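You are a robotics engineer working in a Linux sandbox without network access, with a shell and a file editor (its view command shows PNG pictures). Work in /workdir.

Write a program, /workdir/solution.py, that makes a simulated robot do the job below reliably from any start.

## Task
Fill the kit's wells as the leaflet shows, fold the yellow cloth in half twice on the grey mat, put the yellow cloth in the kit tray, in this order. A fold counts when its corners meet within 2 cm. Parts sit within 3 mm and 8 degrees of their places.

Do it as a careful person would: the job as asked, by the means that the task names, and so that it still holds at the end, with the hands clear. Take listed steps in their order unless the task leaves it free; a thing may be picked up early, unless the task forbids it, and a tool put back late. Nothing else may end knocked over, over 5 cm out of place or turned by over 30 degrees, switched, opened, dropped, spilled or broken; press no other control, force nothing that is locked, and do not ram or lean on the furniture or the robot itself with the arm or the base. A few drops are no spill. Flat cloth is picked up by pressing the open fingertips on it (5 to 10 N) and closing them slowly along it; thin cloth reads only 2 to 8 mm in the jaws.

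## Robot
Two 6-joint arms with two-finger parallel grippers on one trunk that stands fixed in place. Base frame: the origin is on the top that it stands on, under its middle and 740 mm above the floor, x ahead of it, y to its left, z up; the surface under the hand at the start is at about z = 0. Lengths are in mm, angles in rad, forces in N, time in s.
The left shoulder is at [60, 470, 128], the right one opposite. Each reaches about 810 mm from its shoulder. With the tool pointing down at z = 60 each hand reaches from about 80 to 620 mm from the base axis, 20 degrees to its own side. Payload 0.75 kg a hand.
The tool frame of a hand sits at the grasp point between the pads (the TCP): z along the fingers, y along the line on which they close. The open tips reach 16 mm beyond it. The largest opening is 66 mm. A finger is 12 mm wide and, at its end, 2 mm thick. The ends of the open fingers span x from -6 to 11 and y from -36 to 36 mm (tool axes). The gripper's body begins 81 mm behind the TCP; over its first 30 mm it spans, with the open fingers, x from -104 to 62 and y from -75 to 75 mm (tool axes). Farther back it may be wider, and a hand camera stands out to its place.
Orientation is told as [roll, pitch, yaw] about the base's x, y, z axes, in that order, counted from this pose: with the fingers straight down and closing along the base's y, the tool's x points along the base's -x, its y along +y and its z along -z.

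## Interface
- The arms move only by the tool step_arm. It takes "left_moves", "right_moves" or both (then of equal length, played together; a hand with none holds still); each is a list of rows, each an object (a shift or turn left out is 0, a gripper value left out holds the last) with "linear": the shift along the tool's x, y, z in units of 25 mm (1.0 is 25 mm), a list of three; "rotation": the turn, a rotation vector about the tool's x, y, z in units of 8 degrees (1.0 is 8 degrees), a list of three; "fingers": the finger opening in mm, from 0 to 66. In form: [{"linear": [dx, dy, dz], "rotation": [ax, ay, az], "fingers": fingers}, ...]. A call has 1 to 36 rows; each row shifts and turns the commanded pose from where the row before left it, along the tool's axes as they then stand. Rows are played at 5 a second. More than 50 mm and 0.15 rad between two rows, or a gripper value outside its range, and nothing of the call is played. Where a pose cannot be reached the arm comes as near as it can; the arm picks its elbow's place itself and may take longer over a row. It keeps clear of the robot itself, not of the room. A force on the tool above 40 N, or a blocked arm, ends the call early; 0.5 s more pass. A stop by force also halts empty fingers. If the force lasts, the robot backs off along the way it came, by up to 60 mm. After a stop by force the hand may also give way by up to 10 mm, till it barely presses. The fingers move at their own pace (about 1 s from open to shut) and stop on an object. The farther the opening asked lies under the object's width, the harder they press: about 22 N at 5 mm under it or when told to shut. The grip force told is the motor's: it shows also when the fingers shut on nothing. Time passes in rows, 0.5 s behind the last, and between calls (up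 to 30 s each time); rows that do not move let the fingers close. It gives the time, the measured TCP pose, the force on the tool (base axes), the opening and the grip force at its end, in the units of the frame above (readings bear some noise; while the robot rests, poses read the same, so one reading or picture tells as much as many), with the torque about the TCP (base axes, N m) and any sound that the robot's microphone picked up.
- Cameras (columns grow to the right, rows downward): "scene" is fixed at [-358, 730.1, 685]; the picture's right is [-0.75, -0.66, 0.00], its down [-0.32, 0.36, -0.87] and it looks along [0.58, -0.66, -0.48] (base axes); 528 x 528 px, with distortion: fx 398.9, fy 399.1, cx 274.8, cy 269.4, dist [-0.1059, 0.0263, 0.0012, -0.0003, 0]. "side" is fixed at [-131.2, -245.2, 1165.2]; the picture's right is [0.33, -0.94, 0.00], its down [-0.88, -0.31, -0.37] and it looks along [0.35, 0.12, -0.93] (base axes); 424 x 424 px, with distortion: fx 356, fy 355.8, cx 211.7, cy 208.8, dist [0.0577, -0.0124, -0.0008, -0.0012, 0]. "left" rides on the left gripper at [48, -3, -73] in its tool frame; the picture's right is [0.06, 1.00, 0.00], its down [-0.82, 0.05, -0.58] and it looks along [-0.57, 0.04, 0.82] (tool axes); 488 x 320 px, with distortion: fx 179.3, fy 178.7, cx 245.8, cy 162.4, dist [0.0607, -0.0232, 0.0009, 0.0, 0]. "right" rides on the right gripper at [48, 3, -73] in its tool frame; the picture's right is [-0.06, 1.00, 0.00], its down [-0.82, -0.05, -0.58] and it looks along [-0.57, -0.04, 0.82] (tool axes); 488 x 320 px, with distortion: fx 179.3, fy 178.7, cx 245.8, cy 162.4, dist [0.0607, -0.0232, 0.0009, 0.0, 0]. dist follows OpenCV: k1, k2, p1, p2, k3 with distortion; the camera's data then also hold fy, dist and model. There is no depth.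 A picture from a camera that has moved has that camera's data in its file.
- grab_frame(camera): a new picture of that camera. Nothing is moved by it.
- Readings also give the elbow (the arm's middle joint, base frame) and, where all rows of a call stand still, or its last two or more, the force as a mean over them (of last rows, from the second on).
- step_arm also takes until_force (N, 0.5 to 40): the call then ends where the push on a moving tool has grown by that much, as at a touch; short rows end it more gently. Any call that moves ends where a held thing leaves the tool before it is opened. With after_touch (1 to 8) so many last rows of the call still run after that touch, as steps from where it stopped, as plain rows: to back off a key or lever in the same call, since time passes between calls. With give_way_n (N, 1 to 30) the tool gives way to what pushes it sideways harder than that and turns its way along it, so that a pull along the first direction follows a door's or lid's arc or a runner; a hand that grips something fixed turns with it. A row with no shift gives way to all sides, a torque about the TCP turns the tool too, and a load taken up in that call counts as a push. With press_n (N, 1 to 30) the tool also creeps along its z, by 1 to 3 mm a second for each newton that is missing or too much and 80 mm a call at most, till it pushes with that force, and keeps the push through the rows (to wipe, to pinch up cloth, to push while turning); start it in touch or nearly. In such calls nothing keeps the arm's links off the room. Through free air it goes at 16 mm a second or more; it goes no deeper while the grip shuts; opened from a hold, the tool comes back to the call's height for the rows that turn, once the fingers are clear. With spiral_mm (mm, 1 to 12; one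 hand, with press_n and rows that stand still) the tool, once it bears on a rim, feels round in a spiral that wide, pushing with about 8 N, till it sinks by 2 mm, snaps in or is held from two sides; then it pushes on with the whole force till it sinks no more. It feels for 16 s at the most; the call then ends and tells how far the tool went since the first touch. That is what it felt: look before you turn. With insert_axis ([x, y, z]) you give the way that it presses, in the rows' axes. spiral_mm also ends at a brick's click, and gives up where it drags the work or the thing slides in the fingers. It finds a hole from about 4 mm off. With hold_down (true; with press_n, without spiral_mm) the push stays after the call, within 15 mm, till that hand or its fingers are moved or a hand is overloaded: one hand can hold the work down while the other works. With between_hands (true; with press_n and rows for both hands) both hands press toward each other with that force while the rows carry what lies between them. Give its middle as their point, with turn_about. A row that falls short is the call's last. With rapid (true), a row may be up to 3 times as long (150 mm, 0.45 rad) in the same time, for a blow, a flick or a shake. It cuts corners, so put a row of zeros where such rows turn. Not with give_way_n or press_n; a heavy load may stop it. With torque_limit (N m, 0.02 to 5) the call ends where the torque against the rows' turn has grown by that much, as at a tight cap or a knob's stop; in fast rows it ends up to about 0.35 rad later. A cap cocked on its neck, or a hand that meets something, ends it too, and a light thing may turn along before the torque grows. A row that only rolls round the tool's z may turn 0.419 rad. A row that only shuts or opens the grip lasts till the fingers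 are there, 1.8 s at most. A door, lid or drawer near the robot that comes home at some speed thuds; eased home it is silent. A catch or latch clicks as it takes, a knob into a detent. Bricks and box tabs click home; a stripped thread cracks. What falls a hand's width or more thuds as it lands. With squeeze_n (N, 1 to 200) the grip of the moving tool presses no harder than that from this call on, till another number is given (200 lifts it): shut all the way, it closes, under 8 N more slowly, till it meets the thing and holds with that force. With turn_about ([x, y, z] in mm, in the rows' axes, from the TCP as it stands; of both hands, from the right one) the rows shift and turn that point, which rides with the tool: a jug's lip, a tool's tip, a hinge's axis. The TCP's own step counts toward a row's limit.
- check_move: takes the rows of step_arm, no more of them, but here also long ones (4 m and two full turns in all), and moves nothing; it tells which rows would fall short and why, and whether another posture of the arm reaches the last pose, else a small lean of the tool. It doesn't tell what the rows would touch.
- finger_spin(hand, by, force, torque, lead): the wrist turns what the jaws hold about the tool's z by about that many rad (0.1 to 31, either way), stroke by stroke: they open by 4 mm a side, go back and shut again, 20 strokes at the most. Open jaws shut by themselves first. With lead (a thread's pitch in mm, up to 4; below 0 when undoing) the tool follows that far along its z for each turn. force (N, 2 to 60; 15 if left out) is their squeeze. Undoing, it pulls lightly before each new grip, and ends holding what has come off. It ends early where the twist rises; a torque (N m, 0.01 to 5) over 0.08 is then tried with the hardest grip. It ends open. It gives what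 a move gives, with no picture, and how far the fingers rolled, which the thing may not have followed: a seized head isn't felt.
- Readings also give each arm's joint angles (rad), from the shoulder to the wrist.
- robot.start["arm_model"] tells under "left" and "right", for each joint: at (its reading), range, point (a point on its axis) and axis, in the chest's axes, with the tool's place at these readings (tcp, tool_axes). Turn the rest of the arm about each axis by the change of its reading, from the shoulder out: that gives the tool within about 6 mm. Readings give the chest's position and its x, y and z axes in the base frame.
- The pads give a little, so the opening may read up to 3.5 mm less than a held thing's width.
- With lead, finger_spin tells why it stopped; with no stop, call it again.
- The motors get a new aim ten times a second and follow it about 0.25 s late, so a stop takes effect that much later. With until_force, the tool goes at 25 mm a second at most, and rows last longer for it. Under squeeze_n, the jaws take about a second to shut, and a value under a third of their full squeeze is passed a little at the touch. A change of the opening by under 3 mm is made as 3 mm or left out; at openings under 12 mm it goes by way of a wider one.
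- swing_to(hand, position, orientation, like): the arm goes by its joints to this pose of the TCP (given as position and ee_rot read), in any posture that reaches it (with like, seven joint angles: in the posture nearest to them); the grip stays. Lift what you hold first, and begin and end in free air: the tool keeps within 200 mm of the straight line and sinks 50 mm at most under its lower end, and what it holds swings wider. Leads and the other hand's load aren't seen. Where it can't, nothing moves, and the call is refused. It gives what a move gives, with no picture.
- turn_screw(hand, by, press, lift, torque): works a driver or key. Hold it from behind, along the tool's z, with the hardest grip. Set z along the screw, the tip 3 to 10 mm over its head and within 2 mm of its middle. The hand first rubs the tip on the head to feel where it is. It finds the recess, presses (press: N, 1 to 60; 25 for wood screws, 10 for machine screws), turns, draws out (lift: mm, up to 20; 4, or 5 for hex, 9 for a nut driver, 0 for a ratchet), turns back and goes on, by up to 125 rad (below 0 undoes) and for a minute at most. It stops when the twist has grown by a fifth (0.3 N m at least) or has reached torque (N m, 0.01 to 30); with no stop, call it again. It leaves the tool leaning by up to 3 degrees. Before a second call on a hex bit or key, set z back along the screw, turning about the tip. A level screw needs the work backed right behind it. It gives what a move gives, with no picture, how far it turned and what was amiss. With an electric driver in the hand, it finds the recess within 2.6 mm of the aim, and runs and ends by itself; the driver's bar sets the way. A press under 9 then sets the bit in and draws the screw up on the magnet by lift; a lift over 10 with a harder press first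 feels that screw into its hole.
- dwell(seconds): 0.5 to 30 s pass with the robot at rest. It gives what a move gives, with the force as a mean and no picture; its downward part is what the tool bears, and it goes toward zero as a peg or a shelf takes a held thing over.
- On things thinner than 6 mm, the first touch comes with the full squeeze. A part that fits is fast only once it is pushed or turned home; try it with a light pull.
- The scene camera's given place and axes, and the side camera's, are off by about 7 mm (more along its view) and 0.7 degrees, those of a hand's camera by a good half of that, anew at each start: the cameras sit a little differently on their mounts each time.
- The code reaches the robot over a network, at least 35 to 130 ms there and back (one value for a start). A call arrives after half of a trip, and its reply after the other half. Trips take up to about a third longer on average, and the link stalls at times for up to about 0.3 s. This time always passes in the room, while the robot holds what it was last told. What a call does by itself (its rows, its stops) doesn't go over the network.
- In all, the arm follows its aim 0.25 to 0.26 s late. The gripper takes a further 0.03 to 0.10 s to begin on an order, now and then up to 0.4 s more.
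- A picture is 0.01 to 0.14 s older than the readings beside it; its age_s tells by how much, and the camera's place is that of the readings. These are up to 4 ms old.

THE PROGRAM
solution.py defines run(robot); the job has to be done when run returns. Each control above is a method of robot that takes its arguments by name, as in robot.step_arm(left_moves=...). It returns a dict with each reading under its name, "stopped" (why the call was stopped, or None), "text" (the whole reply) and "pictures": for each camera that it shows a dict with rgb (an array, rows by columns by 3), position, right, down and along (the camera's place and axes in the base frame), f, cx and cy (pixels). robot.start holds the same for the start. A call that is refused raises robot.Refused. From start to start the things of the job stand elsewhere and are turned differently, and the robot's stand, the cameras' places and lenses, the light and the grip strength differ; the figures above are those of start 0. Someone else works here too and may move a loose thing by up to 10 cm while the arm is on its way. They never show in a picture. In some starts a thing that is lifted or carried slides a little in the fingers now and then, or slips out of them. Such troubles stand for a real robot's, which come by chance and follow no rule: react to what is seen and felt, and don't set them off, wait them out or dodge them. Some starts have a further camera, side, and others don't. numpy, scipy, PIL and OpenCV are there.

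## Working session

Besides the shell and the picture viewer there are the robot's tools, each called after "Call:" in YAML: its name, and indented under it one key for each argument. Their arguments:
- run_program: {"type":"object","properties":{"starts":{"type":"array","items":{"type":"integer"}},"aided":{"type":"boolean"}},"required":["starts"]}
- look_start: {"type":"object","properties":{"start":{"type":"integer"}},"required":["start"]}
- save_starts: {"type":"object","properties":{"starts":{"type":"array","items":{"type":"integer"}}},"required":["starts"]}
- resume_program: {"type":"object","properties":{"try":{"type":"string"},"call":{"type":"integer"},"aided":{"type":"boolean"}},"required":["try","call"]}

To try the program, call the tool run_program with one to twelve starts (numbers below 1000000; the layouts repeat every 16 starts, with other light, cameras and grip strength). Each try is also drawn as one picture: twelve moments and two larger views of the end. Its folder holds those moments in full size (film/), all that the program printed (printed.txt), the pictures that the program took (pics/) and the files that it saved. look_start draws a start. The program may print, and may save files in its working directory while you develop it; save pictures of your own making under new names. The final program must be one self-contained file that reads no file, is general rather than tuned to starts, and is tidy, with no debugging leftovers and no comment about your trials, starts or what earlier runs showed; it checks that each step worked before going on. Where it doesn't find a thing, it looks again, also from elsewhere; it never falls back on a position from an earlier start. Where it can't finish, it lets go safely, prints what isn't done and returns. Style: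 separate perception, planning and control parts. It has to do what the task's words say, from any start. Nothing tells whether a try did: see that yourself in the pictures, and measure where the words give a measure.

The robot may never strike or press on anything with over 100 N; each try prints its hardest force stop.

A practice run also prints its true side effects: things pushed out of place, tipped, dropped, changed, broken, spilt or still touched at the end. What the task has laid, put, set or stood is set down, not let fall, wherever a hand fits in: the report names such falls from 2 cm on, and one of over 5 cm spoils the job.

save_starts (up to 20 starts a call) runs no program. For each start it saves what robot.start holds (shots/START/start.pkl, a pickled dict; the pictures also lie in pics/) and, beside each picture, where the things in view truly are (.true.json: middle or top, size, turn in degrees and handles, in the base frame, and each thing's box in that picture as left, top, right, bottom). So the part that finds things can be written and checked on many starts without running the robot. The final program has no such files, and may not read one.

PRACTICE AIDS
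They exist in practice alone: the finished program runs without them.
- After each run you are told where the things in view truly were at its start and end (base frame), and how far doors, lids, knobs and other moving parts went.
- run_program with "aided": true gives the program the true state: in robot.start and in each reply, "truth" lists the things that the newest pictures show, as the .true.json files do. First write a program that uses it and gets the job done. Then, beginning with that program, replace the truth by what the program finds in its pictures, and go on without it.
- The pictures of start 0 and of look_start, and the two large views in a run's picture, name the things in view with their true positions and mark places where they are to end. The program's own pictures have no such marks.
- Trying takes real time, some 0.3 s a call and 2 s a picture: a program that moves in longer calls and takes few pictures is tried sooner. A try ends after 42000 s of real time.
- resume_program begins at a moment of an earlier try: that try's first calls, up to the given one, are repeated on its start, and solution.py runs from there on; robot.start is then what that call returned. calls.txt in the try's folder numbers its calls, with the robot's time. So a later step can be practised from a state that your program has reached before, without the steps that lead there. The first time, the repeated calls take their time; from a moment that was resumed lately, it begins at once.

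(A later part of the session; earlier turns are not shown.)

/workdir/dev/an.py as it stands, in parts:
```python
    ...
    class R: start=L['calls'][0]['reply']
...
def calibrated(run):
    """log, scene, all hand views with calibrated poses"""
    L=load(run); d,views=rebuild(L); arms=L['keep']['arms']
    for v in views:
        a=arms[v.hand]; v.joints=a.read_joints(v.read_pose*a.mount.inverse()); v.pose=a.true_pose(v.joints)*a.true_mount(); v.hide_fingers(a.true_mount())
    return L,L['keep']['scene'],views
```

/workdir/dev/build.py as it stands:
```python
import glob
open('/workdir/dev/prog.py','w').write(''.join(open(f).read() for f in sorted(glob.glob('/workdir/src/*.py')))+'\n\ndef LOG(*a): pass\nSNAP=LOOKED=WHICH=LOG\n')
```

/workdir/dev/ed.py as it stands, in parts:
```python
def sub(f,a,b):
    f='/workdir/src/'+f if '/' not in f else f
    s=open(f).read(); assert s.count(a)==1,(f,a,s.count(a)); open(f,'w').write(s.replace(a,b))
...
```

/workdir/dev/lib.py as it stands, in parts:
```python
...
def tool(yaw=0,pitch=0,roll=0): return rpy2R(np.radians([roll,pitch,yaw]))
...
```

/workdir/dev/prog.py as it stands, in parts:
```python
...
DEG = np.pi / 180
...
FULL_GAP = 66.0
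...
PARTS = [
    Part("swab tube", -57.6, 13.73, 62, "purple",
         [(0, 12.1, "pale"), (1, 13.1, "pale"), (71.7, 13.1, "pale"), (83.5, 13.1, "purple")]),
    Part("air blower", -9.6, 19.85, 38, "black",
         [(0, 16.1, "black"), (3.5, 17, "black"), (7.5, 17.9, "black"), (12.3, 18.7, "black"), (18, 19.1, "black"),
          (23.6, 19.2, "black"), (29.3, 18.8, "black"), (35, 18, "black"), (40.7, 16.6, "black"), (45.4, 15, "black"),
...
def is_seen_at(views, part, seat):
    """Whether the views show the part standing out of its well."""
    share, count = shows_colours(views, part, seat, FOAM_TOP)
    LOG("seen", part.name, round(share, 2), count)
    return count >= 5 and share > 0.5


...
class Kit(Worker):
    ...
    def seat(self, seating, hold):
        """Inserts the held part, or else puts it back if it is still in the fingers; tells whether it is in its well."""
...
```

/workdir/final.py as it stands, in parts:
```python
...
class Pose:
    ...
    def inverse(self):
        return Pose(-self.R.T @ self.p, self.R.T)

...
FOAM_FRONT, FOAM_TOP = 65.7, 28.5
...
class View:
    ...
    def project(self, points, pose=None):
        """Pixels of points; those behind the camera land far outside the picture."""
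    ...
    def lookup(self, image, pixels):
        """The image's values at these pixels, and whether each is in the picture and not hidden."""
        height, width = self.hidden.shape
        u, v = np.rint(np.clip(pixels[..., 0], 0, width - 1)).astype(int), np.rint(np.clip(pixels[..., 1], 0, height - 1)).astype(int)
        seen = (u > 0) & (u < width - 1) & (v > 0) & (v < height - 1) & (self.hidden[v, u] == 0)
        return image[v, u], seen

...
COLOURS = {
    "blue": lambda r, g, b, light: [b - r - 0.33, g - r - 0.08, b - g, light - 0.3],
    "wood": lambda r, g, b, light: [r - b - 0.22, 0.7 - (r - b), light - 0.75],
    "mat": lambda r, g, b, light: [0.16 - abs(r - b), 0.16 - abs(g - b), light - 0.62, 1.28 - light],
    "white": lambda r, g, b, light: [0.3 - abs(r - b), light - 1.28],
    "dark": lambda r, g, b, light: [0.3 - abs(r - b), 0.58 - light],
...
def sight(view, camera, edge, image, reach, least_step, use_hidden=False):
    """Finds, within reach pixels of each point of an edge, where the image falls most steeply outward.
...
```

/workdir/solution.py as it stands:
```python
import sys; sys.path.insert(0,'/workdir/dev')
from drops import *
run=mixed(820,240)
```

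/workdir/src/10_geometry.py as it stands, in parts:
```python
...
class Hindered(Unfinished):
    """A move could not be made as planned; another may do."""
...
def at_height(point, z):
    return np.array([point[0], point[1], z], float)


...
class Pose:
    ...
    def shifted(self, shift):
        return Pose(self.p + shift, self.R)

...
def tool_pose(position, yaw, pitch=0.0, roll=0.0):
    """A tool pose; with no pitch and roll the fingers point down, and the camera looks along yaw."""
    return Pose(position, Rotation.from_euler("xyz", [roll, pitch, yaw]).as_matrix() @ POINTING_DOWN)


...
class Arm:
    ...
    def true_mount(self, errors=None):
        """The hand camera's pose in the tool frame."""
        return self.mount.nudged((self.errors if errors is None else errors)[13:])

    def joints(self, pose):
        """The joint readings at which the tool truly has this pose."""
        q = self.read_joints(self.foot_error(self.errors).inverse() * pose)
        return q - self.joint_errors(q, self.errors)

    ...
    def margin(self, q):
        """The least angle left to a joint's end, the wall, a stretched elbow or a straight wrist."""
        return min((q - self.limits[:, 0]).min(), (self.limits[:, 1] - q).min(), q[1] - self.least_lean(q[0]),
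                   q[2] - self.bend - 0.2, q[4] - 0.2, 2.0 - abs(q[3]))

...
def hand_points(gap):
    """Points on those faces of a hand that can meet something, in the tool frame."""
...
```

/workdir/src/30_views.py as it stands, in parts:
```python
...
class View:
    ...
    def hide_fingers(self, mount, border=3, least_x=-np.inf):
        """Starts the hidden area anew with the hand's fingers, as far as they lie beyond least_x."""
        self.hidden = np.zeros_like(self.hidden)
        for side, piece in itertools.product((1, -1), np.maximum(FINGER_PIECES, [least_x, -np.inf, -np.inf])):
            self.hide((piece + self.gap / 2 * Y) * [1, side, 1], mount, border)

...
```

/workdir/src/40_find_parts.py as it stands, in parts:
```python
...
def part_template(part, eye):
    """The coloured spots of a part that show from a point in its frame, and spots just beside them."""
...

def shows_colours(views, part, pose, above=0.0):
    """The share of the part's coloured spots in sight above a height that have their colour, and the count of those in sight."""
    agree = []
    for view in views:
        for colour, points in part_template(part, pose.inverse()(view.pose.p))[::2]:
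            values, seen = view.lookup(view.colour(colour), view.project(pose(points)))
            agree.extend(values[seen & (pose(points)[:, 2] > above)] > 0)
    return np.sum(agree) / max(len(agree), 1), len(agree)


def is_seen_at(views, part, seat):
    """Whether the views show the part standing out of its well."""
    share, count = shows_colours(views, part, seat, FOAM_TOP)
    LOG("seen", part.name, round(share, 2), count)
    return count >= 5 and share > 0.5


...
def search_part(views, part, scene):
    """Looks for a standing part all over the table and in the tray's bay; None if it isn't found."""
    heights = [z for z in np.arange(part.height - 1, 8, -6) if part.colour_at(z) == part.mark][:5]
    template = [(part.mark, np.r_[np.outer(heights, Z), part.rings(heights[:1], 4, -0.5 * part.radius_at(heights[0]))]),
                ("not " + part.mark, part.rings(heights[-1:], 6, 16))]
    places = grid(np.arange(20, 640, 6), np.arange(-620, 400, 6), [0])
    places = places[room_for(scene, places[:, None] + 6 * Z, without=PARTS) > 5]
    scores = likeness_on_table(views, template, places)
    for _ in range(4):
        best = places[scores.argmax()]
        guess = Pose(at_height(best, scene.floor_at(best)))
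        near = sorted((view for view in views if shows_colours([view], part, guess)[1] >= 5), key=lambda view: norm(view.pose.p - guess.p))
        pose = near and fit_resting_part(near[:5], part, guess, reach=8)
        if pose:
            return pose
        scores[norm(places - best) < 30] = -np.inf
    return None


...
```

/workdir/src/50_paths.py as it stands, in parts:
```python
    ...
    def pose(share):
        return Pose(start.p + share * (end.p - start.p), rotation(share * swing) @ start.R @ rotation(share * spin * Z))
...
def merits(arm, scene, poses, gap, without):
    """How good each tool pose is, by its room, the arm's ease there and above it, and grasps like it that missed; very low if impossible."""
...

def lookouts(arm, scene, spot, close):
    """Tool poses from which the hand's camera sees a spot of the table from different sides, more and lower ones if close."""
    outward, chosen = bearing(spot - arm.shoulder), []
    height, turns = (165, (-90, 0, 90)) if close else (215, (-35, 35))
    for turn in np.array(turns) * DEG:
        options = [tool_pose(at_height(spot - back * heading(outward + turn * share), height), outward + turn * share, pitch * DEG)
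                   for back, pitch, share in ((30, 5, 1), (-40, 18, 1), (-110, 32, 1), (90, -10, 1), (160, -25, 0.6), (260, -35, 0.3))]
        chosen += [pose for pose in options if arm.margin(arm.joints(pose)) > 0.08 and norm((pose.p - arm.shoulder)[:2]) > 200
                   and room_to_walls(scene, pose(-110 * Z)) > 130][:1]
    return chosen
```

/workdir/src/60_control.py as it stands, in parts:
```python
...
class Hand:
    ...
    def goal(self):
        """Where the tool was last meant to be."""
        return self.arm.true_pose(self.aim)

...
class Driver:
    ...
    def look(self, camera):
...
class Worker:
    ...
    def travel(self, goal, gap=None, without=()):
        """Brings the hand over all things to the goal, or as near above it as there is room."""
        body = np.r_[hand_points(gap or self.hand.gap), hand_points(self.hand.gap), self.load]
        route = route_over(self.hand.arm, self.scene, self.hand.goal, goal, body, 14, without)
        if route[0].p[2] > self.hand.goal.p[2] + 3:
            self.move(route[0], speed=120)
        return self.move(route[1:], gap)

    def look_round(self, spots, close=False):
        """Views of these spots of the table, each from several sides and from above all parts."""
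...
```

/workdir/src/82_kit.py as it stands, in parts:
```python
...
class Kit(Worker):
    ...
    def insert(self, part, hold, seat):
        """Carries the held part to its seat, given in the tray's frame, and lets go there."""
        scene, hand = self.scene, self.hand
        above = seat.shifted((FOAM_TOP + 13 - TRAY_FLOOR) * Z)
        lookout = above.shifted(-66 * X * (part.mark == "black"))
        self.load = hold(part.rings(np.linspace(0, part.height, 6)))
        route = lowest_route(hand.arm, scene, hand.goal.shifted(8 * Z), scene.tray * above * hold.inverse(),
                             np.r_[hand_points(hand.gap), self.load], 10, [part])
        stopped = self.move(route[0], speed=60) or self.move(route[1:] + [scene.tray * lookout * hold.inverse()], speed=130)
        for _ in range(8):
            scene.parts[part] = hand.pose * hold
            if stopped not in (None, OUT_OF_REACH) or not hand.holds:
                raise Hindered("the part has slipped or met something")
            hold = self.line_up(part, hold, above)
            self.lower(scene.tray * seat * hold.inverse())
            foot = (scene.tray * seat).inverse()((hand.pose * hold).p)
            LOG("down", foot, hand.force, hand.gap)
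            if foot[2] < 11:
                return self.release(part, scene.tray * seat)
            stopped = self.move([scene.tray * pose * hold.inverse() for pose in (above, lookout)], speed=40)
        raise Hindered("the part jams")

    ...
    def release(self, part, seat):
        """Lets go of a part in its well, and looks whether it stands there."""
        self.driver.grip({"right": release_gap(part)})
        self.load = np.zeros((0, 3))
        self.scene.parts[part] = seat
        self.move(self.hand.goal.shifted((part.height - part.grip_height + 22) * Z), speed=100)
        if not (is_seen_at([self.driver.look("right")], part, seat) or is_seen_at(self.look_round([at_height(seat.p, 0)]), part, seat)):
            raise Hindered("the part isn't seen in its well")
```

```bash
cd /workdir && cp -r src old/060_src && cat > /tmp/e.py <<'E'
import sys; sys.path.insert(0,'/workdir/dev')
from ed import *
sub('40_find_parts.py','''def shows_colours(views, part, pose, above=0.0):
    """The share of the part's coloured spots in sight above a height that have their colour, and the count of those in sight."""
    agree = []
    for view in views:
        for colour, points in part_template(part, pose.inverse()(view.pose.p))[::2]:
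            values, seen = view.lookup(view.colour(colour), view.project(pose(points)))
            agree.extend(values[seen & (pose(points)[:, 2] > above)] > 0)
''','''def shows_colours(views, part, pose, above=0.0, colours=COLOURS):
    """The share of the part's spots of these colours, in sight above a height, that show their colour, and the count of those in sight."""
    agree = []
    for view in views:
        for colour, points in part_template(part, pose.inverse()(view.pose.p)):
            if colour in colours:
                values, seen = view.lookup(view.colour(colour), view.project(pose(points)))
                agree.extend(values[seen & (pose(points)[:, 2] > above)] > 0)
''')
sub('40_find_parts.py','''    """Whether the views show the part standing out of its well."""
    share, count = shows_colours(views, part, seat, FOAM_TOP)''','''    """Whether the views show the part's mark standing out of its well."""
    share, count = shows_colours(views, part, seat, FOAM_TOP, [part.mark])''')
sub('40_find_parts.py','return count >= 5 and share > 0.5\n','return count >= 4 and share > 0.55\n')
sub('82_kit.py','''        for _ in range(8):
            scene.parts[part] = hand.pose * hold''','''        for _ in range(4):
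            scene.parts[part] = hand.pose * hold''')
E
python3 /tmp/e.py && python3 dev/build.py && python3 dev/final.py && grep -n "def is_seated" -A8 src/35_scene.py; grep -n "PITCHES =" -B1 src/50_paths.py; grep -n "def look_round" -A14 src/*.py; python3 -m pyflakes final.py 2>&1 | head; grep -n "LOG\|SNAP\|LOOKED\|open(\|pickle\|import " final.py; wc final.py; awk '{ if (length($0)>150) n++ } END {print n}' final.py; sed -n 1,30p final.py
```

```text
undefined []
unused []
2607 lines, longest 169
110:    def is_seated(self, part):
111-        miss = (self.tray * part.well).inverse() * self.parts[part]
112-        return norm(miss.p[:2]) < 5 and miss.p[2] < 11 and not miss.leans
113-
114-    def floor_at(self, point):
115-        return TRAY_FLOOR * (abs(self.tray.inverse()(point)[:2]) < TRAY_INSIDE).all()
116-
117-    def let_down(self, part, pose):
118-        """The part's pose moved along z till it rests on the table; in the tray it may lie higher than the floor."""
179-# How far the hand may be pitched against a part's axis: if the part stands, if it has fallen, and if it is only to be laid elsewhere.
180:STANDING_PITCHES = np.array([0, -12, 12, -25, -38, -50]) * DEG
181:FALLEN_PITCHES = np.r_[STANDING_PITCHES, np.array([25, 35, 42, 49, -57]) * DEG]
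182:CROSSWISE_PITCHES = np.array([95, 80, 110, 65, 125, -95, -80, -110, -65]) * DEG
src/60_control.py:266:    def look_round(self, spots, close=False):
src/60_control.py-267-        """Views of these spots of the table, each from several sides and from above all parts."""
src/60_control.py-268-        views = []
src/60_control.py-269-        for spot in spots:
src/60_control.py-270-            for pose in lookouts(self.hand.arm, self.scene, spot, close):
src/60_control.py-271-                self.travel(pose, FULL_GAP)
src/60_control.py-272-                views.append(self.driver.look(self.name))
src/60_control.py-273-        return views
python3.13: No module named pyflakes
6:import contextlib
7:import copy
8:import itertools
9:from dataclasses import dataclass, field
11:import cv2
12:import numpy as np
13:from scipy.ndimage import gaussian_filter1d, map_coordinates, minimum_filter1d
14:from scipy.spatial import cKDTree
15:from scipy.spatial.distance import pdist
16:from scipy.spatial.transform import Rotation
  2606  17034 138213 final.py
5
"""Fill the cleaning kit's wells, fold the yellow cloth twice and lay it in the kit tray.

The file has five parts: geometry and the known shapes, perception, planning, control, and the job
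that ties them together.  Lengths are in mm, angles in rad unless a name says otherwise.
"""
import contextlib
import copy
import itertools
from dataclasses import dataclass, field

import cv2
import numpy as np
from scipy.ndimage import gaussian_filter1d, map_coordinates, minimum_filter1d
from scipy.spatial import cKDTree
from scipy.spatial.distance import pdist
from scipy.spatial.transform import Rotation

# ======================================================================================
# Geometry and known shapes
# ======================================================================================

X, Y, Z = np.eye(3)
DEG = np.pi / 180
POINTING_DOWN = np.diag([-1.0, 1.0, -1.0])


class Unfinished(Exception):
    """A step of the job could not be done."""
```

```bash
cd /workdir && grep -nE '^\s*#' final.py | grep -v "=====" | cut -c1-190; cat src/80_job.py
```

```text
19:# Geometry and known shapes
224:# A finger's cross-sections in the tool frame: z, least x, greatest x, thickness beyond the opening.
226:# A finger as the hand's camera sees it: two convex pieces, with y counted from the opening.
243:# The robot's own mast and arm feet: x, y, radius and height.
246:# How near the robot lets a hand come to the axis of its own arm's foot.
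248:# The x of the far wall and the y of the right one, in the mat's frame.
306:# In the order of the leaflet's steps.
325:# Perception: pictures
410:# Each colour is a list of tests that must be positive, on the shares of r, g and b and on the lightness.
543:# Perception: tray, mat and leaflet, and the arms' calibration on them
751:# Perception: the kit's parts
883:# The ways in which a part that has fallen is first taken to lean or lie.
945:# Perception: the cloth
948:# The forms that the cloth takes in turn, and for each the least and the greatest lengths of its sides, its greatest skew in
949:# degrees and the greatest stray of its outline.
1111:# Planning: paths
1163:# Planning: keeping clear of things
1281:# Planning: grasps
1286:# How far the hand may be pitched against a part's axis: if the part stands, if it has fallen, and if it is only to be laid elsewhere.
1384:# Spots from which views take in all the table that the right hand works on.
1401:# Planning: sweeps with the cloth
1404:# How a hand may lean: about the line on which its fingers close, and toward the inner finger.
1531:# Planning: what to do with the cloth
1535:# How far and how high the strip's closed edge is drawn to arch it, and at which heights, try by try, its open edge is pinched then.
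1537:# How far from the packet's free end the inner finger stands to clasp its fold, and the tilt that takes the outer one under it.
1539:# Where the folded edge is laid, the best place first, and the way there: x in that place's frame, z, and a swerve and a tilt in degrees.
1843:# Control: moving the hands
2253:# The job: getting to know the table
2256:# Poses from which the hands look the table over, high above all on it: x, y, z, yaw and pitch in degrees.
2301:# The job: filling the wells
2493:# The job: the cloth
2583:# The job as a whole


# ======================================================================================
# The job: getting to know the table
# ======================================================================================

# Poses from which the hands look the table over, high above all on it: x, y, z, yaw and pitch in degrees.
SURVEY = [{"left": (270, 300, 300, -30, 10), "right": (230, -270, 300, 0, 15)},
          {"left": (340, 330, 240, 10, 20), "right": (330, -400, 250, -10, 20)},
          {"left": (290, 260, 190, -50, -10), "right": (330, -330, 200, 55, 10)},
          {"left": (240, 230, 260, -90, 5), "right": (230, -290, 165, 90, 5)},
          {"left": (250, 240, 170, -150, 10), "right": (250, -170, 165, 115, 15)},
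          {"left": (290, 200, 190, -115, -15), "right": (270, -100, 230, 60, 10)},
          {"left": (280, 70, 170, -95, -10), "right": (230, -230, 165, 30, 15)},
          {"left": (170, 70, 200, -60, -5), "right": (190, -300, 190, -15, -15)}]


def look_over(driver, rise):
    """Takes both hands through the survey's poses, raised by rise; gives their views and sets their cameras' mounts by them."""
    for name, arm in driver.arms.items():
        arm.errors = np.zeros_like(arm.errors)
        driver.synchronise(name)
    driver.move({name: Pose(at_height(hand.pose.p - 30 * X, max(hand.pose.p[2], 280)), hand.pose.R) for name, hand in driver.hands.items()},
                gaps=dict.fromkeys(driver.hands, FULL_GAP))
    views, mounts = [], {name: [] for name in driver.hands}
    for stop in SURVEY:
        driver.move({name: tool_pose(spot[:3] + rise * Z, spot[3] * DEG, spot[4] * DEG) for name, spot in stop.items()}, rest=1)
        for name in stop:
            views.append(driver.look(name))
            mounts[name].append(driver.hands[name].read.inverse() * views[-1].read_pose)
    for name, arm in driver.arms.items():
        arm.mount = Pose(np.mean([m.p for m in mounts[name]], 0), Rotation.from_matrix([m.R for m in mounts[name]]).mean().as_matrix())
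    for view in views:
        arm = driver.arms[view.hand]
        view.joints = arm.read_joints(view.read_pose * arm.mount.inverse())
    return views


def survey(driver):
    """Finds the things on the table and calibrates the arms on them; gives the scene and a rough outline of the cloth."""
    for rise in (0, 25, 50):
        views = look_over(driver, rise)
        scene = calibrate(driver.arms, views)
        if scene:
            found = {part: search_part(views, part, scene) for part in PARTS}
            LOG("parts", [pose and pose.p for pose in found.values()])
            scene.parts = {part: pose for part, pose in found.items() if pose}
            return scene, Outline(views, scene, scene.mat.p, 500, 4)
    raise Unfinished("the mat and the tray can't be made out")
```

```bash
cd /workdir && cat > /tmp/seen2.py <<'E'
import sys,re,os; sys.path.insert(0,'/workdir/dev')
from an import *
b=PARTS[2]
for run in ('060_start230','060_start235','060_start236','043_start193','044_start209'):
    L,sc,views=calibrated(run); txt=open(f'/workdir/runs/{run}/log.txt').read()
    k=int(re.findall(r'\[(\d+) \d+s\] seen dust',txt)[-1]); seat=sc.tray*b.well
    print(run,[(v.index,round(float(s),2),c,(v.pose.p-seat.p).round(-1).astype(int).tolist()) for v in views if v.index>=k and v.hand=='right' for s,c in [shows_colours([v],b,seat,FOAM_TOP,[b.mark])] if c][:9])
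    print('  lookouts',[((p*L['keep']['arms']['right'].mount).p-seat.p).round().tolist() for p in lookouts(L['keep']['arms']['right'],sc,at_height(seat.p,0),False)])
    for p in lookouts(L['keep']['arms']['right'],sc,at_height(seat.p,0),False):
        v=copy.copy([v for v in views if v.hand=='right'][0]); a=L['keep']['arms']['right']; v.pose=p*a.mount; v.gap=66; v.hide_fingers(a.mount); print('   count',shows_colours([v],b,seat,FOAM_TOP,[b.mark])[1],v.project(seat(30*Z)))
E
python3 /tmp/seen2.py 2>&1 | cut -c1-600
```

```text
060_start230 [(139, 1.0, 6, [0, -60, 170]), (142, 1.0, 9, [0, -110, 200]), (145, 1.0, 15, [0, -110, 130]), (172, 0.56, 9, [-60, 110, 290])]
  lookouts [[-71.0, -6.0, 288.0], [-19.0, -69.0, 288.0]]
   count 0 [247.6 115.7]
   count 0 [247.6 115.7]
060_start235 [(212, 1.0, 4, [0, -60, 170])]
  lookouts [[17.0, 4.0, 295.0], [2.0, 17.0, 295.0]]
   count 0 [247.1  94.1]
   count 0 [247.1  94.1]
060_start236 [(230, 0.0, 9, [-60, 120, 290]), (236, 0.0, 4, [-50, 80, 240]), (238, 0.0, 9, [50, 110, 240]), (253, 0.0, 9, [-50, 120, 280])]
  lookouts [[-71.0, -5.0, 288.0], [-20.0, -69.0, 288.0]]
   count 0 [247.9 115.4]
   count 0 [247.9 115.4]
043_start193 []
  lookouts [[17.0, 5.0, 295.0], [1.0, 17.0, 295.0]]
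   count 0 [246.3  94.1]
   count 0 [246.3  94.1]
044_start209 []
  lookouts [[17.0, 5.0, 295.0], [1.0, 17.0, 295.0]]
   count 0 [246.5  94. ]
   count 0 [246.5  94. ]
```

```bash
cd /workdir && cat > /tmp/e.py <<'E'
import sys; sys.path.insert(0,'/workdir/dev')
from ed import *
sub('82_kit.py','''        if not (is_seen_at([self.driver.look("right")], part, seat) or is_seen_at(self.look_round([at_height(seat.p, 0)]), part, seat)):
            raise Hindered("the part isn't seen in its well")''','''        if not is_seen_at([self.driver.look("right")], part, seat):
            self.travel(self.hand.goal.shifted(self.scene.tray.R @ [95, 0, 35]))
            if not is_seen_at([self.driver.look("right")], part, seat):
                raise Hindered("the part isn't seen in its well")''')
sub('82_kit.py','"""Lets go of a part in its well, and looks whether it stands there."""','"""Lets go of a part in its well, and looks whether it stands there, from above or else from the side."""')
E
python3 /tmp/e.py && python3 dev/build.py && sed -n '/^class Worker/,/def look_round/p' src/60_control.py; cat > /tmp/seen3.py <<'E'
import sys,re,os; sys.path.insert(0,'/workdir/dev')
from an import *
for f in sorted(glob.glob('/workdir/runs/0[46][034]_start*/log.pkl')):
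    run=f.split('/')[-2]; L,sc,views=calibrated(run); by={v.index:v for v in views}; a=L['keep']['arms']['right']; out=[]
    for m in re.finditer(r'\[(\d+) \d+s\] seen ([a-z ]+) ([\d.]+) (\d+)',open(f[:-3]+'txt').read()):
        if int(m.group(1)) not in by: continue
        v=copy.copy(by[int(m.group(1))]); part=next(p for p in PARTS if p.name==m.group(2)); seat=sc.tray*part.well
        c0=shows_colours([v],part,seat,FOAM_TOP,[part.mark])[1]; tool=(v.pose*a.true_mount().inverse()).shifted(sc.tray.R@[95,0,35])
        v.pose=tool*a.true_mount(); out.append((part.name[:4],c0,shows_colours([v],part,seat,FOAM_TOP,[part.mark])[1],round(a.margin(a.joints(tool)),2),round(tool(hand_points(v.gap))[:,2].min())))
    print(run,out)
E
python3 /tmp/seen3.py | sed 's/np.float64//g' | cut -c1-260
```

```text
class Worker:
    """Moves one hand about among the things on the table."""

    def __init__(self, driver, scene, name):
        self.driver, self.scene, self.name = driver, scene, name
        self.hand = driver.hands[name]
        self.load = np.zeros((0, 3))

    def move(self, route, gap=None, **options):
        return self.driver.move({self.name: route}, gaps=None if gap is None else {self.name: gap}, **options)

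    def travel(self, goal, gap=None, without=()):
        """Brings the hand over all things to the goal, or as near above it as there is room."""
        body = np.r_[hand_points(gap or self.hand.gap), hand_points(self.hand.gap), self.load]
        route = route_over(self.hand.arm, self.scene, self.hand.goal, goal, body, 14, without)
        if route[0].p[2] > self.hand.goal.p[2] + 3:
            self.move(route[0], speed=120)
        return self.move(route[1:], gap)

    def look_round(self, spots, close=False):
040_start153 [('swab', 9, 14, (0.88), 143), ('air ', 42, 47, (0.86), 156), ('dust', 5, 9, (0.92), 126), ('spra', 24, 0, (0.89), 161)]
043_start187 [('swab', 9, 0, (0.9), 143), ('dust', 9, 0, (0.69), 126), ('putt', 9, 10, (0.93), 105)]
043_start190 [('swab', 9, 15, (0.89), 141)]
043_start192 [('swab', 9, 0, (0.79), 142), ('air ', 41, 47, (0.8), 155), ('dust', 9, 11, (0.96), 127), ('spra', 9, 0, (0.73), 161)]
043_start193 [('dust', 0, 0, (0.79), 127)]
043_start194 [('dust', 0, 0, (0.98), 129)]
043_start195 [('swab', 9, 0, (0.91), 142)]
043_start196 [('swab', 9, 0, (0.88), 141), ('air ', 40, 47, (0.78), 158), ('dust', 4, 9, (0.98), 125)]
043_start198 [('swab', 9, 0, (0.88), 142), ('dust', 3, 9, (0.98), 130)]
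044_start199 [('swab', 9, 13, (0.84), 141), ('air ', 42, 47, (0.79), 155), ('putt', 9, 18, (0.91), 108)]
044_start200 [('swab', 9, 0, (0.69), 142), ('dust', 3, 12, (0.9), 128)]
044_start201 [('swab', 9, 10, (0.88), 143), ('spra', 24, 0, (0.91), 154)]
044_start203 [('swab', 9, 0, (0.9), 141), ('dust', 9, 0, (0.65), 126), ('putt', 9, 11, (0.95), 104)]
044_start204 [('swab', 13, 0, (0.94), 138), ('air ', 39, 47, (0.8), 154), ('dust', 0, 11, (0.99), 128)]
044_start205 [('swab', 15, 0, (0.95), 141), ('dust', 5, 10, (1.0), 129)]
044_start206 [('swab', 9, 9, (0.9), 144)]
044_start207 [('swab', 9, 0, (0.88), 146), ('dust', 4, 9, (0.96), 125)]
044_start209 [('dust', 0, 0, (0.78), 124)]
044_start210 [('dust', 0, 0, (0.98), 127)]
060_start230 [('swab', 9, 0, (0.88), 146), ('air ', 41, 47, (0.86), 156), ('dust', 6, 10, (0.95), 128), ('spra', 9, 15, (0.75), 159), ('putt', 9, 18, (0.92), 105)]
060_start235 [('swab', 9, 0, (0.9), 139), ('air ', 40, 49, (0.82), 157), ('dust', 4, 9, (0.92), 126), ('spra', 9, 0, (0.73), 161), ('putt', 9, 16, (0.97), 104)]
060_start236 [('swab', 15, 0, (0.94), 143), ('air ', 40, 47, (0.79), 155), ('dust', 0, 9, (0.88), 144), ('spra', 9, 28, (0.62), 159)]
```

```bash
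cd /workdir && sed -i 's/tool=(v.pose\*a.true_mount().inverse()).shifted(sc.tray.R@\[95,0,35\])/tool=v.pose*a.true_mount().inverse(); tool=tool.shifted(90*unit(tool.R[:,0]*[1,1,0])+35*Z)/; s/round(tool(hand_points(v.gap))\[:,2\].min())))/round(norm((tool(hand_points(v.gap))-a.shoulder)[:,:2]).min()),round(np.arctan2(norm((v.pose.p-seat.p)[:2]),v.pose.p[2]-35)\/DEG)))/' /tmp/seen3.py && python3 /tmp/seen3.py | sed 's/np.float64//g' | cut -c1-260; grep -n "def route_over" -A22 src/50_paths.py
```

```text
040_start153 [('swab', 9, 19, (0.21), 94, 35), ('air ', 42, 46, (0.43), 158, 32), ('dust', 5, 15, (0.68), 89, 41), ('spra', 24, 34, (0.37), 199, 37)]
043_start187 [('swab', 9, 17, (0.16), 100, 35), ('dust', 9, 15, (0.47), 25, 48), ('putt', 9, 18, (0.46), 189, 40)]
043_start190 [('swab', 9, 19, (0.2), 93, 35)]
043_start192 [('swab', 9, 17, (0.65), 180, 30), ('air ', 41, 46, (0.49), 158, 32), ('dust', 9, 15, (0.7), 94, 42), ('spra', 9, 34, (0.79), 310, 31)]
043_start193 [('dust', 0, 12, (0.79), 155, 32)]
043_start194 [('dust', 0, 12, (0.16), 67, 35)]
043_start195 [('swab', 9, 17, (0.14), 97, 34)]
043_start196 [('swab', 9, 19, (0.15), 103, 35), ('air ', 40, 46, (0.51), 160, 32), ('dust', 4, 15, (0.69), 95, 41)]
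043_start198 [('swab', 9, 17, (0.19), 103, 34), ('dust', 3, 15, (0.7), 91, 40)]
044_start199 [('swab', 9, 17, (0.29), 106, 34), ('air ', 42, 49, (0.49), 160, 32), ('putt', 9, 21, (0.51), 190, 39)]
044_start200 [('swab', 9, 17, (-0.04), 70, 33), ('dust', 3, 12, (0.66), 73, 40)]
044_start201 [('swab', 9, 17, (0.22), 97, 33), ('spra', 24, 34, (0.39), 201, 37)]
044_start203 [('swab', 9, 17, (0.15), 100, 35), ('dust', 9, 15, (0.47), 20, 46), ('putt', 9, 18, (0.46), 189, 40)]
044_start204 [('swab', 13, 19, (0.24), 76, 38), ('air ', 39, 48, (0.5), 159, 32), ('dust', 0, 9, (0.56), 175, 30)]
044_start205 [('swab', 15, 19, (0.31), 76, 39), ('dust', 5, 15, (0.7), 98, 41)]
044_start206 [('swab', 9, 17, (0.21), 95, 33)]
044_start207 [('swab', 9, 17, (0.17), 106, 33), ('dust', 4, 15, (0.69), 91, 41)]
044_start209 [('dust', 0, 9, (0.83), 179, 32)]
044_start210 [('dust', 0, 12, (0.14), 65, 37)]
060_start230 [('swab', 9, 17, (0.18), 102, 34), ('air ', 41, 47, (0.51), 155, 33), ('dust', 6, 15, (0.69), 95, 41), ('spra', 9, 34, (0.52), 234, 32), ('putt', 9, 21, (0.55), 195, 38)]
060_start235 [('swab', 9, 17, (0.17), 103, 34), ('air ', 40, 48, (0.48), 162, 30), ('dust', 4, 15, (0.67), 90, 41), ('spra', 9, 30, (0.56), 250, 31), ('putt', 9, 21, (0.5), 188, 38)]
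060_start236 [('swab', 15, 19, (0.28), 77, 38), ('air ', 40, 47, (0.49), 157, 33), ('dust', 0, 10, (0.41), 175, 33), ('spra', 9, 34, (0.64), 249, 32)]
116:def route_over(arm, scene, start, end, body, margin, without=(), via=None):
117-    """Poses from above start to above end, as low as the points of body, in the tool frame, can pass."""
118-    way, turn = between(arm, start, end)
119-    shares = np.linspace(0, 1, 3 + int(max(norm(end.p - start.p), 100 * turn) / 15))
120-    bend = np.zeros(3) if via is None else via
121-    poses = [way(share).shifted(np.sin(np.pi * share) * bend) for share in shares]
122-    lifts = needed_lift(scene, np.array([pose(body) for pose in poses]), margin, without)
123-    heights = np.array([pose.p[2] for pose in poses]) + lifts
124-    apart = np.maximum(abs(np.arange(len(poses))[:, None] - np.arange(len(poses))) - 2, 0)
125-    heights = (heights - 18 * apart).max(1)
126-    return [Pose(at_height(pose.p, z), pose.R) for pose, z in zip(poses, heights)]
127-
128-
129-def lowest_route(arm, scene, start, end, body, margin, without=()):
130-    """Of the straight route and some bent ones within reach, the one that stays lowest."""
131-    aside = unit(np.cross(end.p - start.p, Z))
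132-    routes = [route_over(arm, scene, start, end, body, margin, without, bend * aside) for bend in (0, 25, -25, 50, -50, 85, -85)]
133-
134-    def cost(route):
135-        points = np.array([pose.p for pose in route])
136-        beyond_reach = min(arm.margin(arm.joints(pose)) for pose in route) < 0
137-        return 1e3 * beyond_reach + points[:, 2].max() + points[:, 2].mean() + 0.1 * norm(np.diff(points, axis=0)).sum()
138-    return min(routes, key=cost)
```

```bash
cd /workdir && cat > /tmp/e.py <<'E'
import sys; sys.path.insert(0,'/workdir/dev')
from ed import *
sub('82_kit.py','''self.travel(self.hand.goal.shifted(self.scene.tray.R @ [95, 0, 35]))''','''self.travel(well_lookout(self.scene.tray, part), FULL_GAP)''')
sub('50_paths.py','''def lookouts(arm, scene, spot, close):''','''def well_lookout(tray, part):
    """A tool pose from which the hand's camera sees a part in its well from the side."""
    return tray * tool_pose(part.well([100, -25, 145]), 90 * DEG)


def lookouts(arm, scene, spot, close):''')
E
python3 /tmp/e.py && python3 dev/build.py && cat > /tmp/seen3.py <<'E'
import sys,re,os; sys.path.insert(0,'/workdir/dev')
from an import *
for run in ('060_start230','060_start236','043_start193','044_start200','044_start209','040_start153'):
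    L,sc,views=calibrated(run); a=L['keep']['arms']['right']; out=[]
    for part in PARTS:
        v=copy.copy([v for v in views if v.hand=='right'][0]); seat=sc.tray*part.well; tool=well_lookout(sc.tray,part); v.pose=tool*a.true_mount(); v.gap=66; v.hide_fingers(a.true_mount())
        out.append((part.name[:4],shows_colours([v],part,seat,FOAM_TOP,[part.mark])[1],round(a.margin(a.joints(tool)),2),round(float(merits(a,sc,[tool],66,[])[0][0])),v.project(seat(part.mark_middle)).round().tolist()))
    print(run,sc.tray.p,out)
E
python3 /tmp/seen3.py | sed 's/np.float64//g' | cut -c1-300; cat dev/drykit.py | head -60
```

```text
060_start230 [ 124.3 -221.1    0. ] [('swab', 11, (0.91), 20, [364.0, 134.0]), ('air ', 43, (0.9), 20, [339.0, 113.0]), ('dust', 12, (0.92), 20, [336.0, 110.0]), ('spra', 16, (0.83), 20, [371.0, 139.0]), ('putt', 17, (0.87), 20, [343.0, 117.0])]
060_start236 [ 132.3 -220.9    0. ] [('swab', 10, (0.88), 20, [371.0, 133.0]), ('air ', 39, (0.86), 20, [344.0, 113.0]), ('dust', 12, (0.88), 20, [340.0, 109.0]), ('spra', 15, (0.79), 20, [379.0, 140.0]), ('putt', 16, (0.83), 20, [348.0, 116.0])]
"""drykit.py START: the parts' course under the drop bench on the kinematic mock, with perception stubbed"""
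import sys,os,json,glob; sys.path.insert(0,'/workdir/dev')
N=int(sys.argv[1]); os.makedirs(f'/tmp/dry_start{N}',exist_ok=True); os.chdir(f'/tmp/dry_start{N}')
from mock import *
k=N%16; arms,sc=pickle.load(open('/workdir/dev/scenes.pkl','rb'))[k]; start=pickle.load(open(f'/workdir/shots/{k}/start.pkl','rb'))
start['truth']=[t for f in glob.glob(f'/workdir/shots/{k}/pics/*.true.json') for t in (lambda j: j if isinstance(j,list) else j.get('things',j.get('truth')))(json.load(open(f)))]
T={t['name']:t for t in start['truth'] if 'centre' in t}; where={p:Pose(at_height(T[p.name]['centre'],0)) for p in PARTS}; sc.parts={p:where[p] for p in PARTS}; sc.seated=[]
m=Mock(start); cur=[None]; rep0=m.reply; put0=Kit.put_in
def reply():
    r=rep0()
    if m.gap['right']<1 and cur[0]: r['right_finger_gap']=2*cur[0].radius_at(cur[0].grip_height)-3; r['right_gripper_force']=30
    return r
m.reply=reply
def put(kit,part): cur[0]=part; put0(kit,part)
Kit.put_in=put; find0=Kit.find
class Parts(dict):
    def pop(s,p):
        pose=dict.pop(s,p); where[p]=sc.let_down(p,placed(*pose.p[:2],bearing(pose.R[:,2]),95*DEG*(pose.tilt>.5))); 
        if sc.floor_at(pose.p) and not pose.leans: where[p]=Pose(at_height(pose.p,28.5))
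        return pose
sc.parts=Parts(sc.parts)
def survey(d):
    for n,h in d.hands.items(): h.arm=d.arms[n]=arms[n]
    d.move(PARKS); return sc,None
P.survey=survey; P.search_lost_part=lambda v,p,s,least: where[p]; P.fit_resting_part=lambda v,p,pose: pose; P.fit_held_part=lambda v,p,t,h: h
P.fit_tray=lambda v,t,spread=3: t; P.is_seen_at=lambda *a: True
g={}; exec(open('/workdir/solution.py').read(),g); g['run'](m)
print(''.join(l[:170].rstrip()+'\n' for l in open('log.txt') if any(w in l for w in ('BENCH','again','HINDERED','Error','line'+' '))))Traceback (most recent call last):
  File "/tmp/seen3.py", line 7, in <module>
    out.append((part.name[:4],shows_colours([v],part,seat,FOAM_TOP,[part.mark])[1],round(a.margin(a.joints(tool)),2),round(float(merits(a,sc,[tool],66,[])[0][0])),v.project(seat(part.mark_middle)).round().tolist()))
                                                                                                                                 ~~~~~~^^^^^^^^^^^^^^^^^^^
  File "/workdir/dev/prog.py", line 1327, in merits
    missed = sum(norm(points - pose(hand_points(gap))).max(1) < 60 for pose in scene.missed)
                                                                               ^^^^^^^^^^^^
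AttributeError: 'Scene' object has no attribute 'missed'
```

```bash
cd /workdir && sed -i 's/part.well(\[100, -25, 145\])/part.well([100, -35, 145])/' src/50_paths.py && python3 dev/build.py && sed -i 's/P.is_seen_at=lambda \*a: True/flip=itertools.cycle([False,True]); P.is_seen_at=lambda *a: next(flip)/' dev/drykit.py && (for n in 240 248 243; do python3 dev/drykit.py $n 2>&1 | tail -5 | cut -c1-200; grep -cE "SHORT|STOP" /tmp/dry_start$n/log.txt; tail -3 /tmp/dry_start$n/log.txt | cut -c1-200; done); cat dev/dryjob.py | head -40; sed -i "s/    L,sc,views=calibrated(run); a=/    L,sc,views=calibrated(run); sc.missed=[]; a=/" /tmp/seen3.py; python3 /tmp/seen3.py | sed 's/np.float64//g' | cut -c1-300
```

```text
Not done: fold the cloth twice, put the folded cloth in the tray.  Reason: 'NoneType' object has no attribute 'centre'.
  File "/workdir/dev/prog.py", line 2637, in run
  File "/workdir/dev/prog.py", line 2545, in __init__
AttributeError: 'NoneType' object has no attribute 'centre'

0

[124 132s] PRINT Not done: fold the cloth twice, put the folded cloth in the tray.  Reason: 'NoneType' object has no attribute 'centre'.
[128 134s] real 2
Not done: fold the cloth twice, put the folded cloth in the tray.  Reason: 'NoneType' object has no attribute 'centre'.
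  File "/workdir/dev/prog.py", line 2637, in run
  File "/workdir/dev/prog.py", line 2545, in __init__
AttributeError: 'NoneType' object has no attribute 'centre'

0

[132 140s] PRINT Not done: fold the cloth twice, put the folded cloth in the tray.  Reason: 'NoneType' object has no attribute 'centre'.
[136 141s] real 2
Not done: fold the cloth twice, put the folded cloth in the tray.  Reason: 'NoneType' object has no attribute 'centre'.
  File "/workdir/dev/prog.py", line 2637, in run
  File "/workdir/dev/prog.py", line 2545, in __init__
AttributeError: 'NoneType' object has no attribute 'centre'

0

[121 129s] PRINT Not done: fold the cloth twice, put the folded cloth in the tray.  Reason: 'NoneType' object has no attribute 'centre'.
[125 131s] real 2
"""dryjob.py START: solution.py under its harness on the mock, with made-up outlines"""
import sys,os,json,glob; sys.path.insert(0,'/workdir/dev')
N=int(sys.argv[1]); os.makedirs(f'/tmp/dry_start{N}',exist_ok=True); os.chdir(f'/tmp/dry_start{N}')
from mock import *
k=N%16; arms,sc=pickle.load(open('/workdir/dev/scenes.pkl','rb'))[2]; sc.parts={p:sc.tray*p.well for p in PARTS}; sc.seated=list(PARTS)
start=pickle.load(open(f'/workdir/shots/2/start.pkl','rb'))
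start['truth']=[t for f in glob.glob(f'/workdir/shots/2/pics/*.true.json') for t in (lambda j: j if isinstance(j,list) else j.get('things',j.get('truth')))(json.load(open(f)))]
sq=ClothPlanner(arms,sc).square; flat=outline_of(sq*Pose([-25,-20,0])*placed(0,0,.3),148,148)
strip=outline_of(STRIP_PLACES[0]*Pose(-54*X),74,148); packet=outline_of(PACKET_PLACES[0]*Pose(-60*X),72,74)
heap=outline_of(sq*Pose([-75,-70,0]),70,70); after=dict(pull=flat,peel=outline_of(placed(297,304,80*DEG),148,76),shift=outline_of(placed(230,140,64*DEG),148,76),smooth=outline_of(gate_of(sc)*Pose([-115,-10,0]),74,74),stow=outline_of(sc.tray*Pose(-32*X),74,74)); after.update({'first fold':strip,'second fold':packet})
def survey(d):
    for n,h in d.hands.items(): h.arm=d.arms[n]=arms[n]
    d.move(PARKS); return sc,heap
last=[heap]; make0=Cloth.make
def make(c,m): make0(c,m); last[0]=after.get(m.kind,flat)
Cloth.make=make; P.survey=survey; Kit.fill=Kit.check_tray=lambda k: None; P.Outline=lambda *a: copy.copy(last[0])
g={}; exec(open('/workdir/solution.py').read(),g); g['run'](Mock(start))
print(''.join(l[:170].rstrip()+'\n' for l in open('log.txt') if not any(w in l for w in ('touch','PULL','pinched'))))
060_start230 [ 124.3 -221.1    0. ] [('swab', 4, (0.91), 20, [360.0, 144.0]), ('air ', 33, (0.9), 20, [337.0, 122.0]), ('dust', 12, (0.92), 20, [333.0, 119.0]), ('spra', 3, (0.84), 20, [367.0, 150.0]), ('putt', 14, (0.88), 20, [341.0, 126.0])]
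060_start236 [ 132.3 -220.9    0. ] [('swab', 3, (0.88), 20, [367.0, 144.0]), ('air ', 31, (0.87), 20, [341.0, 122.0]), ('dust', 11, (0.88), 20, [338.0, 118.0]), ('spra', 1, (0.8), 20, [374.0, 151.0]), ('putt', 13, (0.84), 20, [345.0, 125.0])]
043_start193 [ 125.2 -221.7    0. ] [('swab', 3, (0.92), 20, [368.0, 146.0]), ('air ', 29, (0.91), 20, [342.0, 123.0]), ('dust', 12, (0.92), 20, [338.0, 119.0]), ('spra', 1, (0.84), 20, [375.0, 152.0]), ('putt', 14, (0.88), 20, [346.0, 126.0])]
044_start200 [  74.  -221.3    0. ] [('swab', 0, (0.76), 20, [361.0, 136.0]), ('air ', 22, (0.71), 20, [337.0, 115.0]), ('dust', 8, (0.91), 20, [334.0, 112.0]), ('spra', 0, (0.85), 20, [368.0, 142.0]), ('putt', 9, (0.76), 20, [341.0, 119.0])]
044_start209 [ 125.4 -221.1    0. ] [('swab', 6, (0.92), 20, [354.0, 142.0]), ('air ', 36, (0.91), 20, [333.0, 121.0]), ('dust', 12, (0.92), 20, [329.0, 118.0]), ('spra', 7, (0.84), 20, [360.0, 148.0]), ('putt', 17, (0.89), 20, [336.0, 124.0])]
040_start153 [ 119.5 -219.1    0. ] [('swab', 4, (0.95), 20, [366.0, 142.0]), ('air ', 33, (0.9), 20, [341.0, 120.0]), ('dust', 12, (0.95), 20, [338.0, 117.0]), ('spra', 3, (0.87), 20, [373.0, 148.0]), ('putt', 14, (0.92), 20, [345.0, 123.0])]
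```

```bash
cd /workdir && sed -i 's/part.well(\[100, -35, 145\])/part.well([100, 0, 145])/' src/50_paths.py && python3 dev/build.py && python3 /tmp/seen3.py | sed 's/np.float64//g' | cut -c1-300; python3 dev/dryjob.py 243 2>&1 | tail -4 | cut -c1-200; python3 dev/drykit.py 248 2>&1 | tail -3 | cut -c1-200; python3 dev/final.py
```

```text
060_start230 [ 124.3 -221.1    0. ] [('swab', 16, (0.91), 20, [375.0, 104.0]), ('air ', 47, (0.89), 20, [346.0, 89.0]), ('dust', 9, (0.91), 20, [341.0, 87.0]), ('spra', 31, (0.8), 20, [383.0, 109.0]), ('putt', 18, (0.85), 20, [350.0, 91.0])]
060_start236 [ 132.3 -220.9    0. ] [('swab', 17, (0.87), 20, [383.0, 103.0]), ('air ', 47, (0.85), 20, [351.0, 87.0]), ('dust', 9, (0.88), 20, [346.0, 85.0]), ('spra', 30, (0.76), 20, [392.0, 107.0]), ('putt', 18, (0.81), 20, [356.0, 89.0])]
043_start193 [ 125.2 -221.7    0. ] [('swab', 17, (0.91), 20, [384.0, 104.0]), ('air ', 47, (0.89), 20, [351.0, 88.0]), ('dust', 9, (0.92), 20, [347.0, 86.0]), ('spra', 30, (0.8), 20, [394.0, 109.0]), ('putt', 18, (0.86), 20, [356.0, 90.0])]
044_start200 [  74.  -221.3    0. ] [('swab', 17, (0.72), 20, [377.0, 94.0]), ('air ', 46, (0.74), 20, [346.0, 80.0]), ('dust', 9, (0.78), 20, [342.0, 78.0]), ('spra', 29, (0.85), 20, [386.0, 98.0]), ('putt', 18, (0.82), 20, [351.0, 82.0])]
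044_start209 [ 125.4 -221.1    0. ] [('swab', 15, (0.91), 20, [367.0, 104.0]), ('air ', 48, (0.9), 20, [341.0, 89.0]), ('dust', 9, (0.92), 20, [337.0, 86.0]), ('spra', 33, (0.8), 20, [375.0, 109.0]), ('putt', 18, (0.86), 20, [345.0, 91.0])]
040_start153 [ 119.5 -219.1    0. ] [('swab', 17, (0.91), 20, [381.0, 101.0]), ('air ', 46, (0.9), 20, [351.0, 86.0]), ('dust', 9, (0.95), 20, [346.0, 84.0]), ('spra', 31, (0.83), 20, [390.0, 106.0]), ('putt', 18, (0.89), 20, [355.0, 88.0])]
[116 155s] RESULT stow pairs [56, 85, 115, 123, 140, 178] C [[-412, 89, 5], [-353, 150, 1], [-303, 125, 9], [-451, 224, 1]] 63.0 | seen 24 [148, 148, 148, 148] 0.1 0.7 ok
[116 155s] PRINT Done: the wells are filled, and the cloth is folded twice and lies in the tray.
[116 155s] real 4

  File "/workdir/dev/prog.py", line 2545, in __init__
AttributeError: 'NoneType' object has no attribute 'centre'

undefined []
unused []
2614 lines, longest 169
```

```bash
cd /workdir && cp final.py solution.py && cp final.py old/final_061.py && cp -r src old/061_src && python3 -c "import solution; print(solution.run)"
```

```text
<function run at 0x7fdac1dd8900>
```

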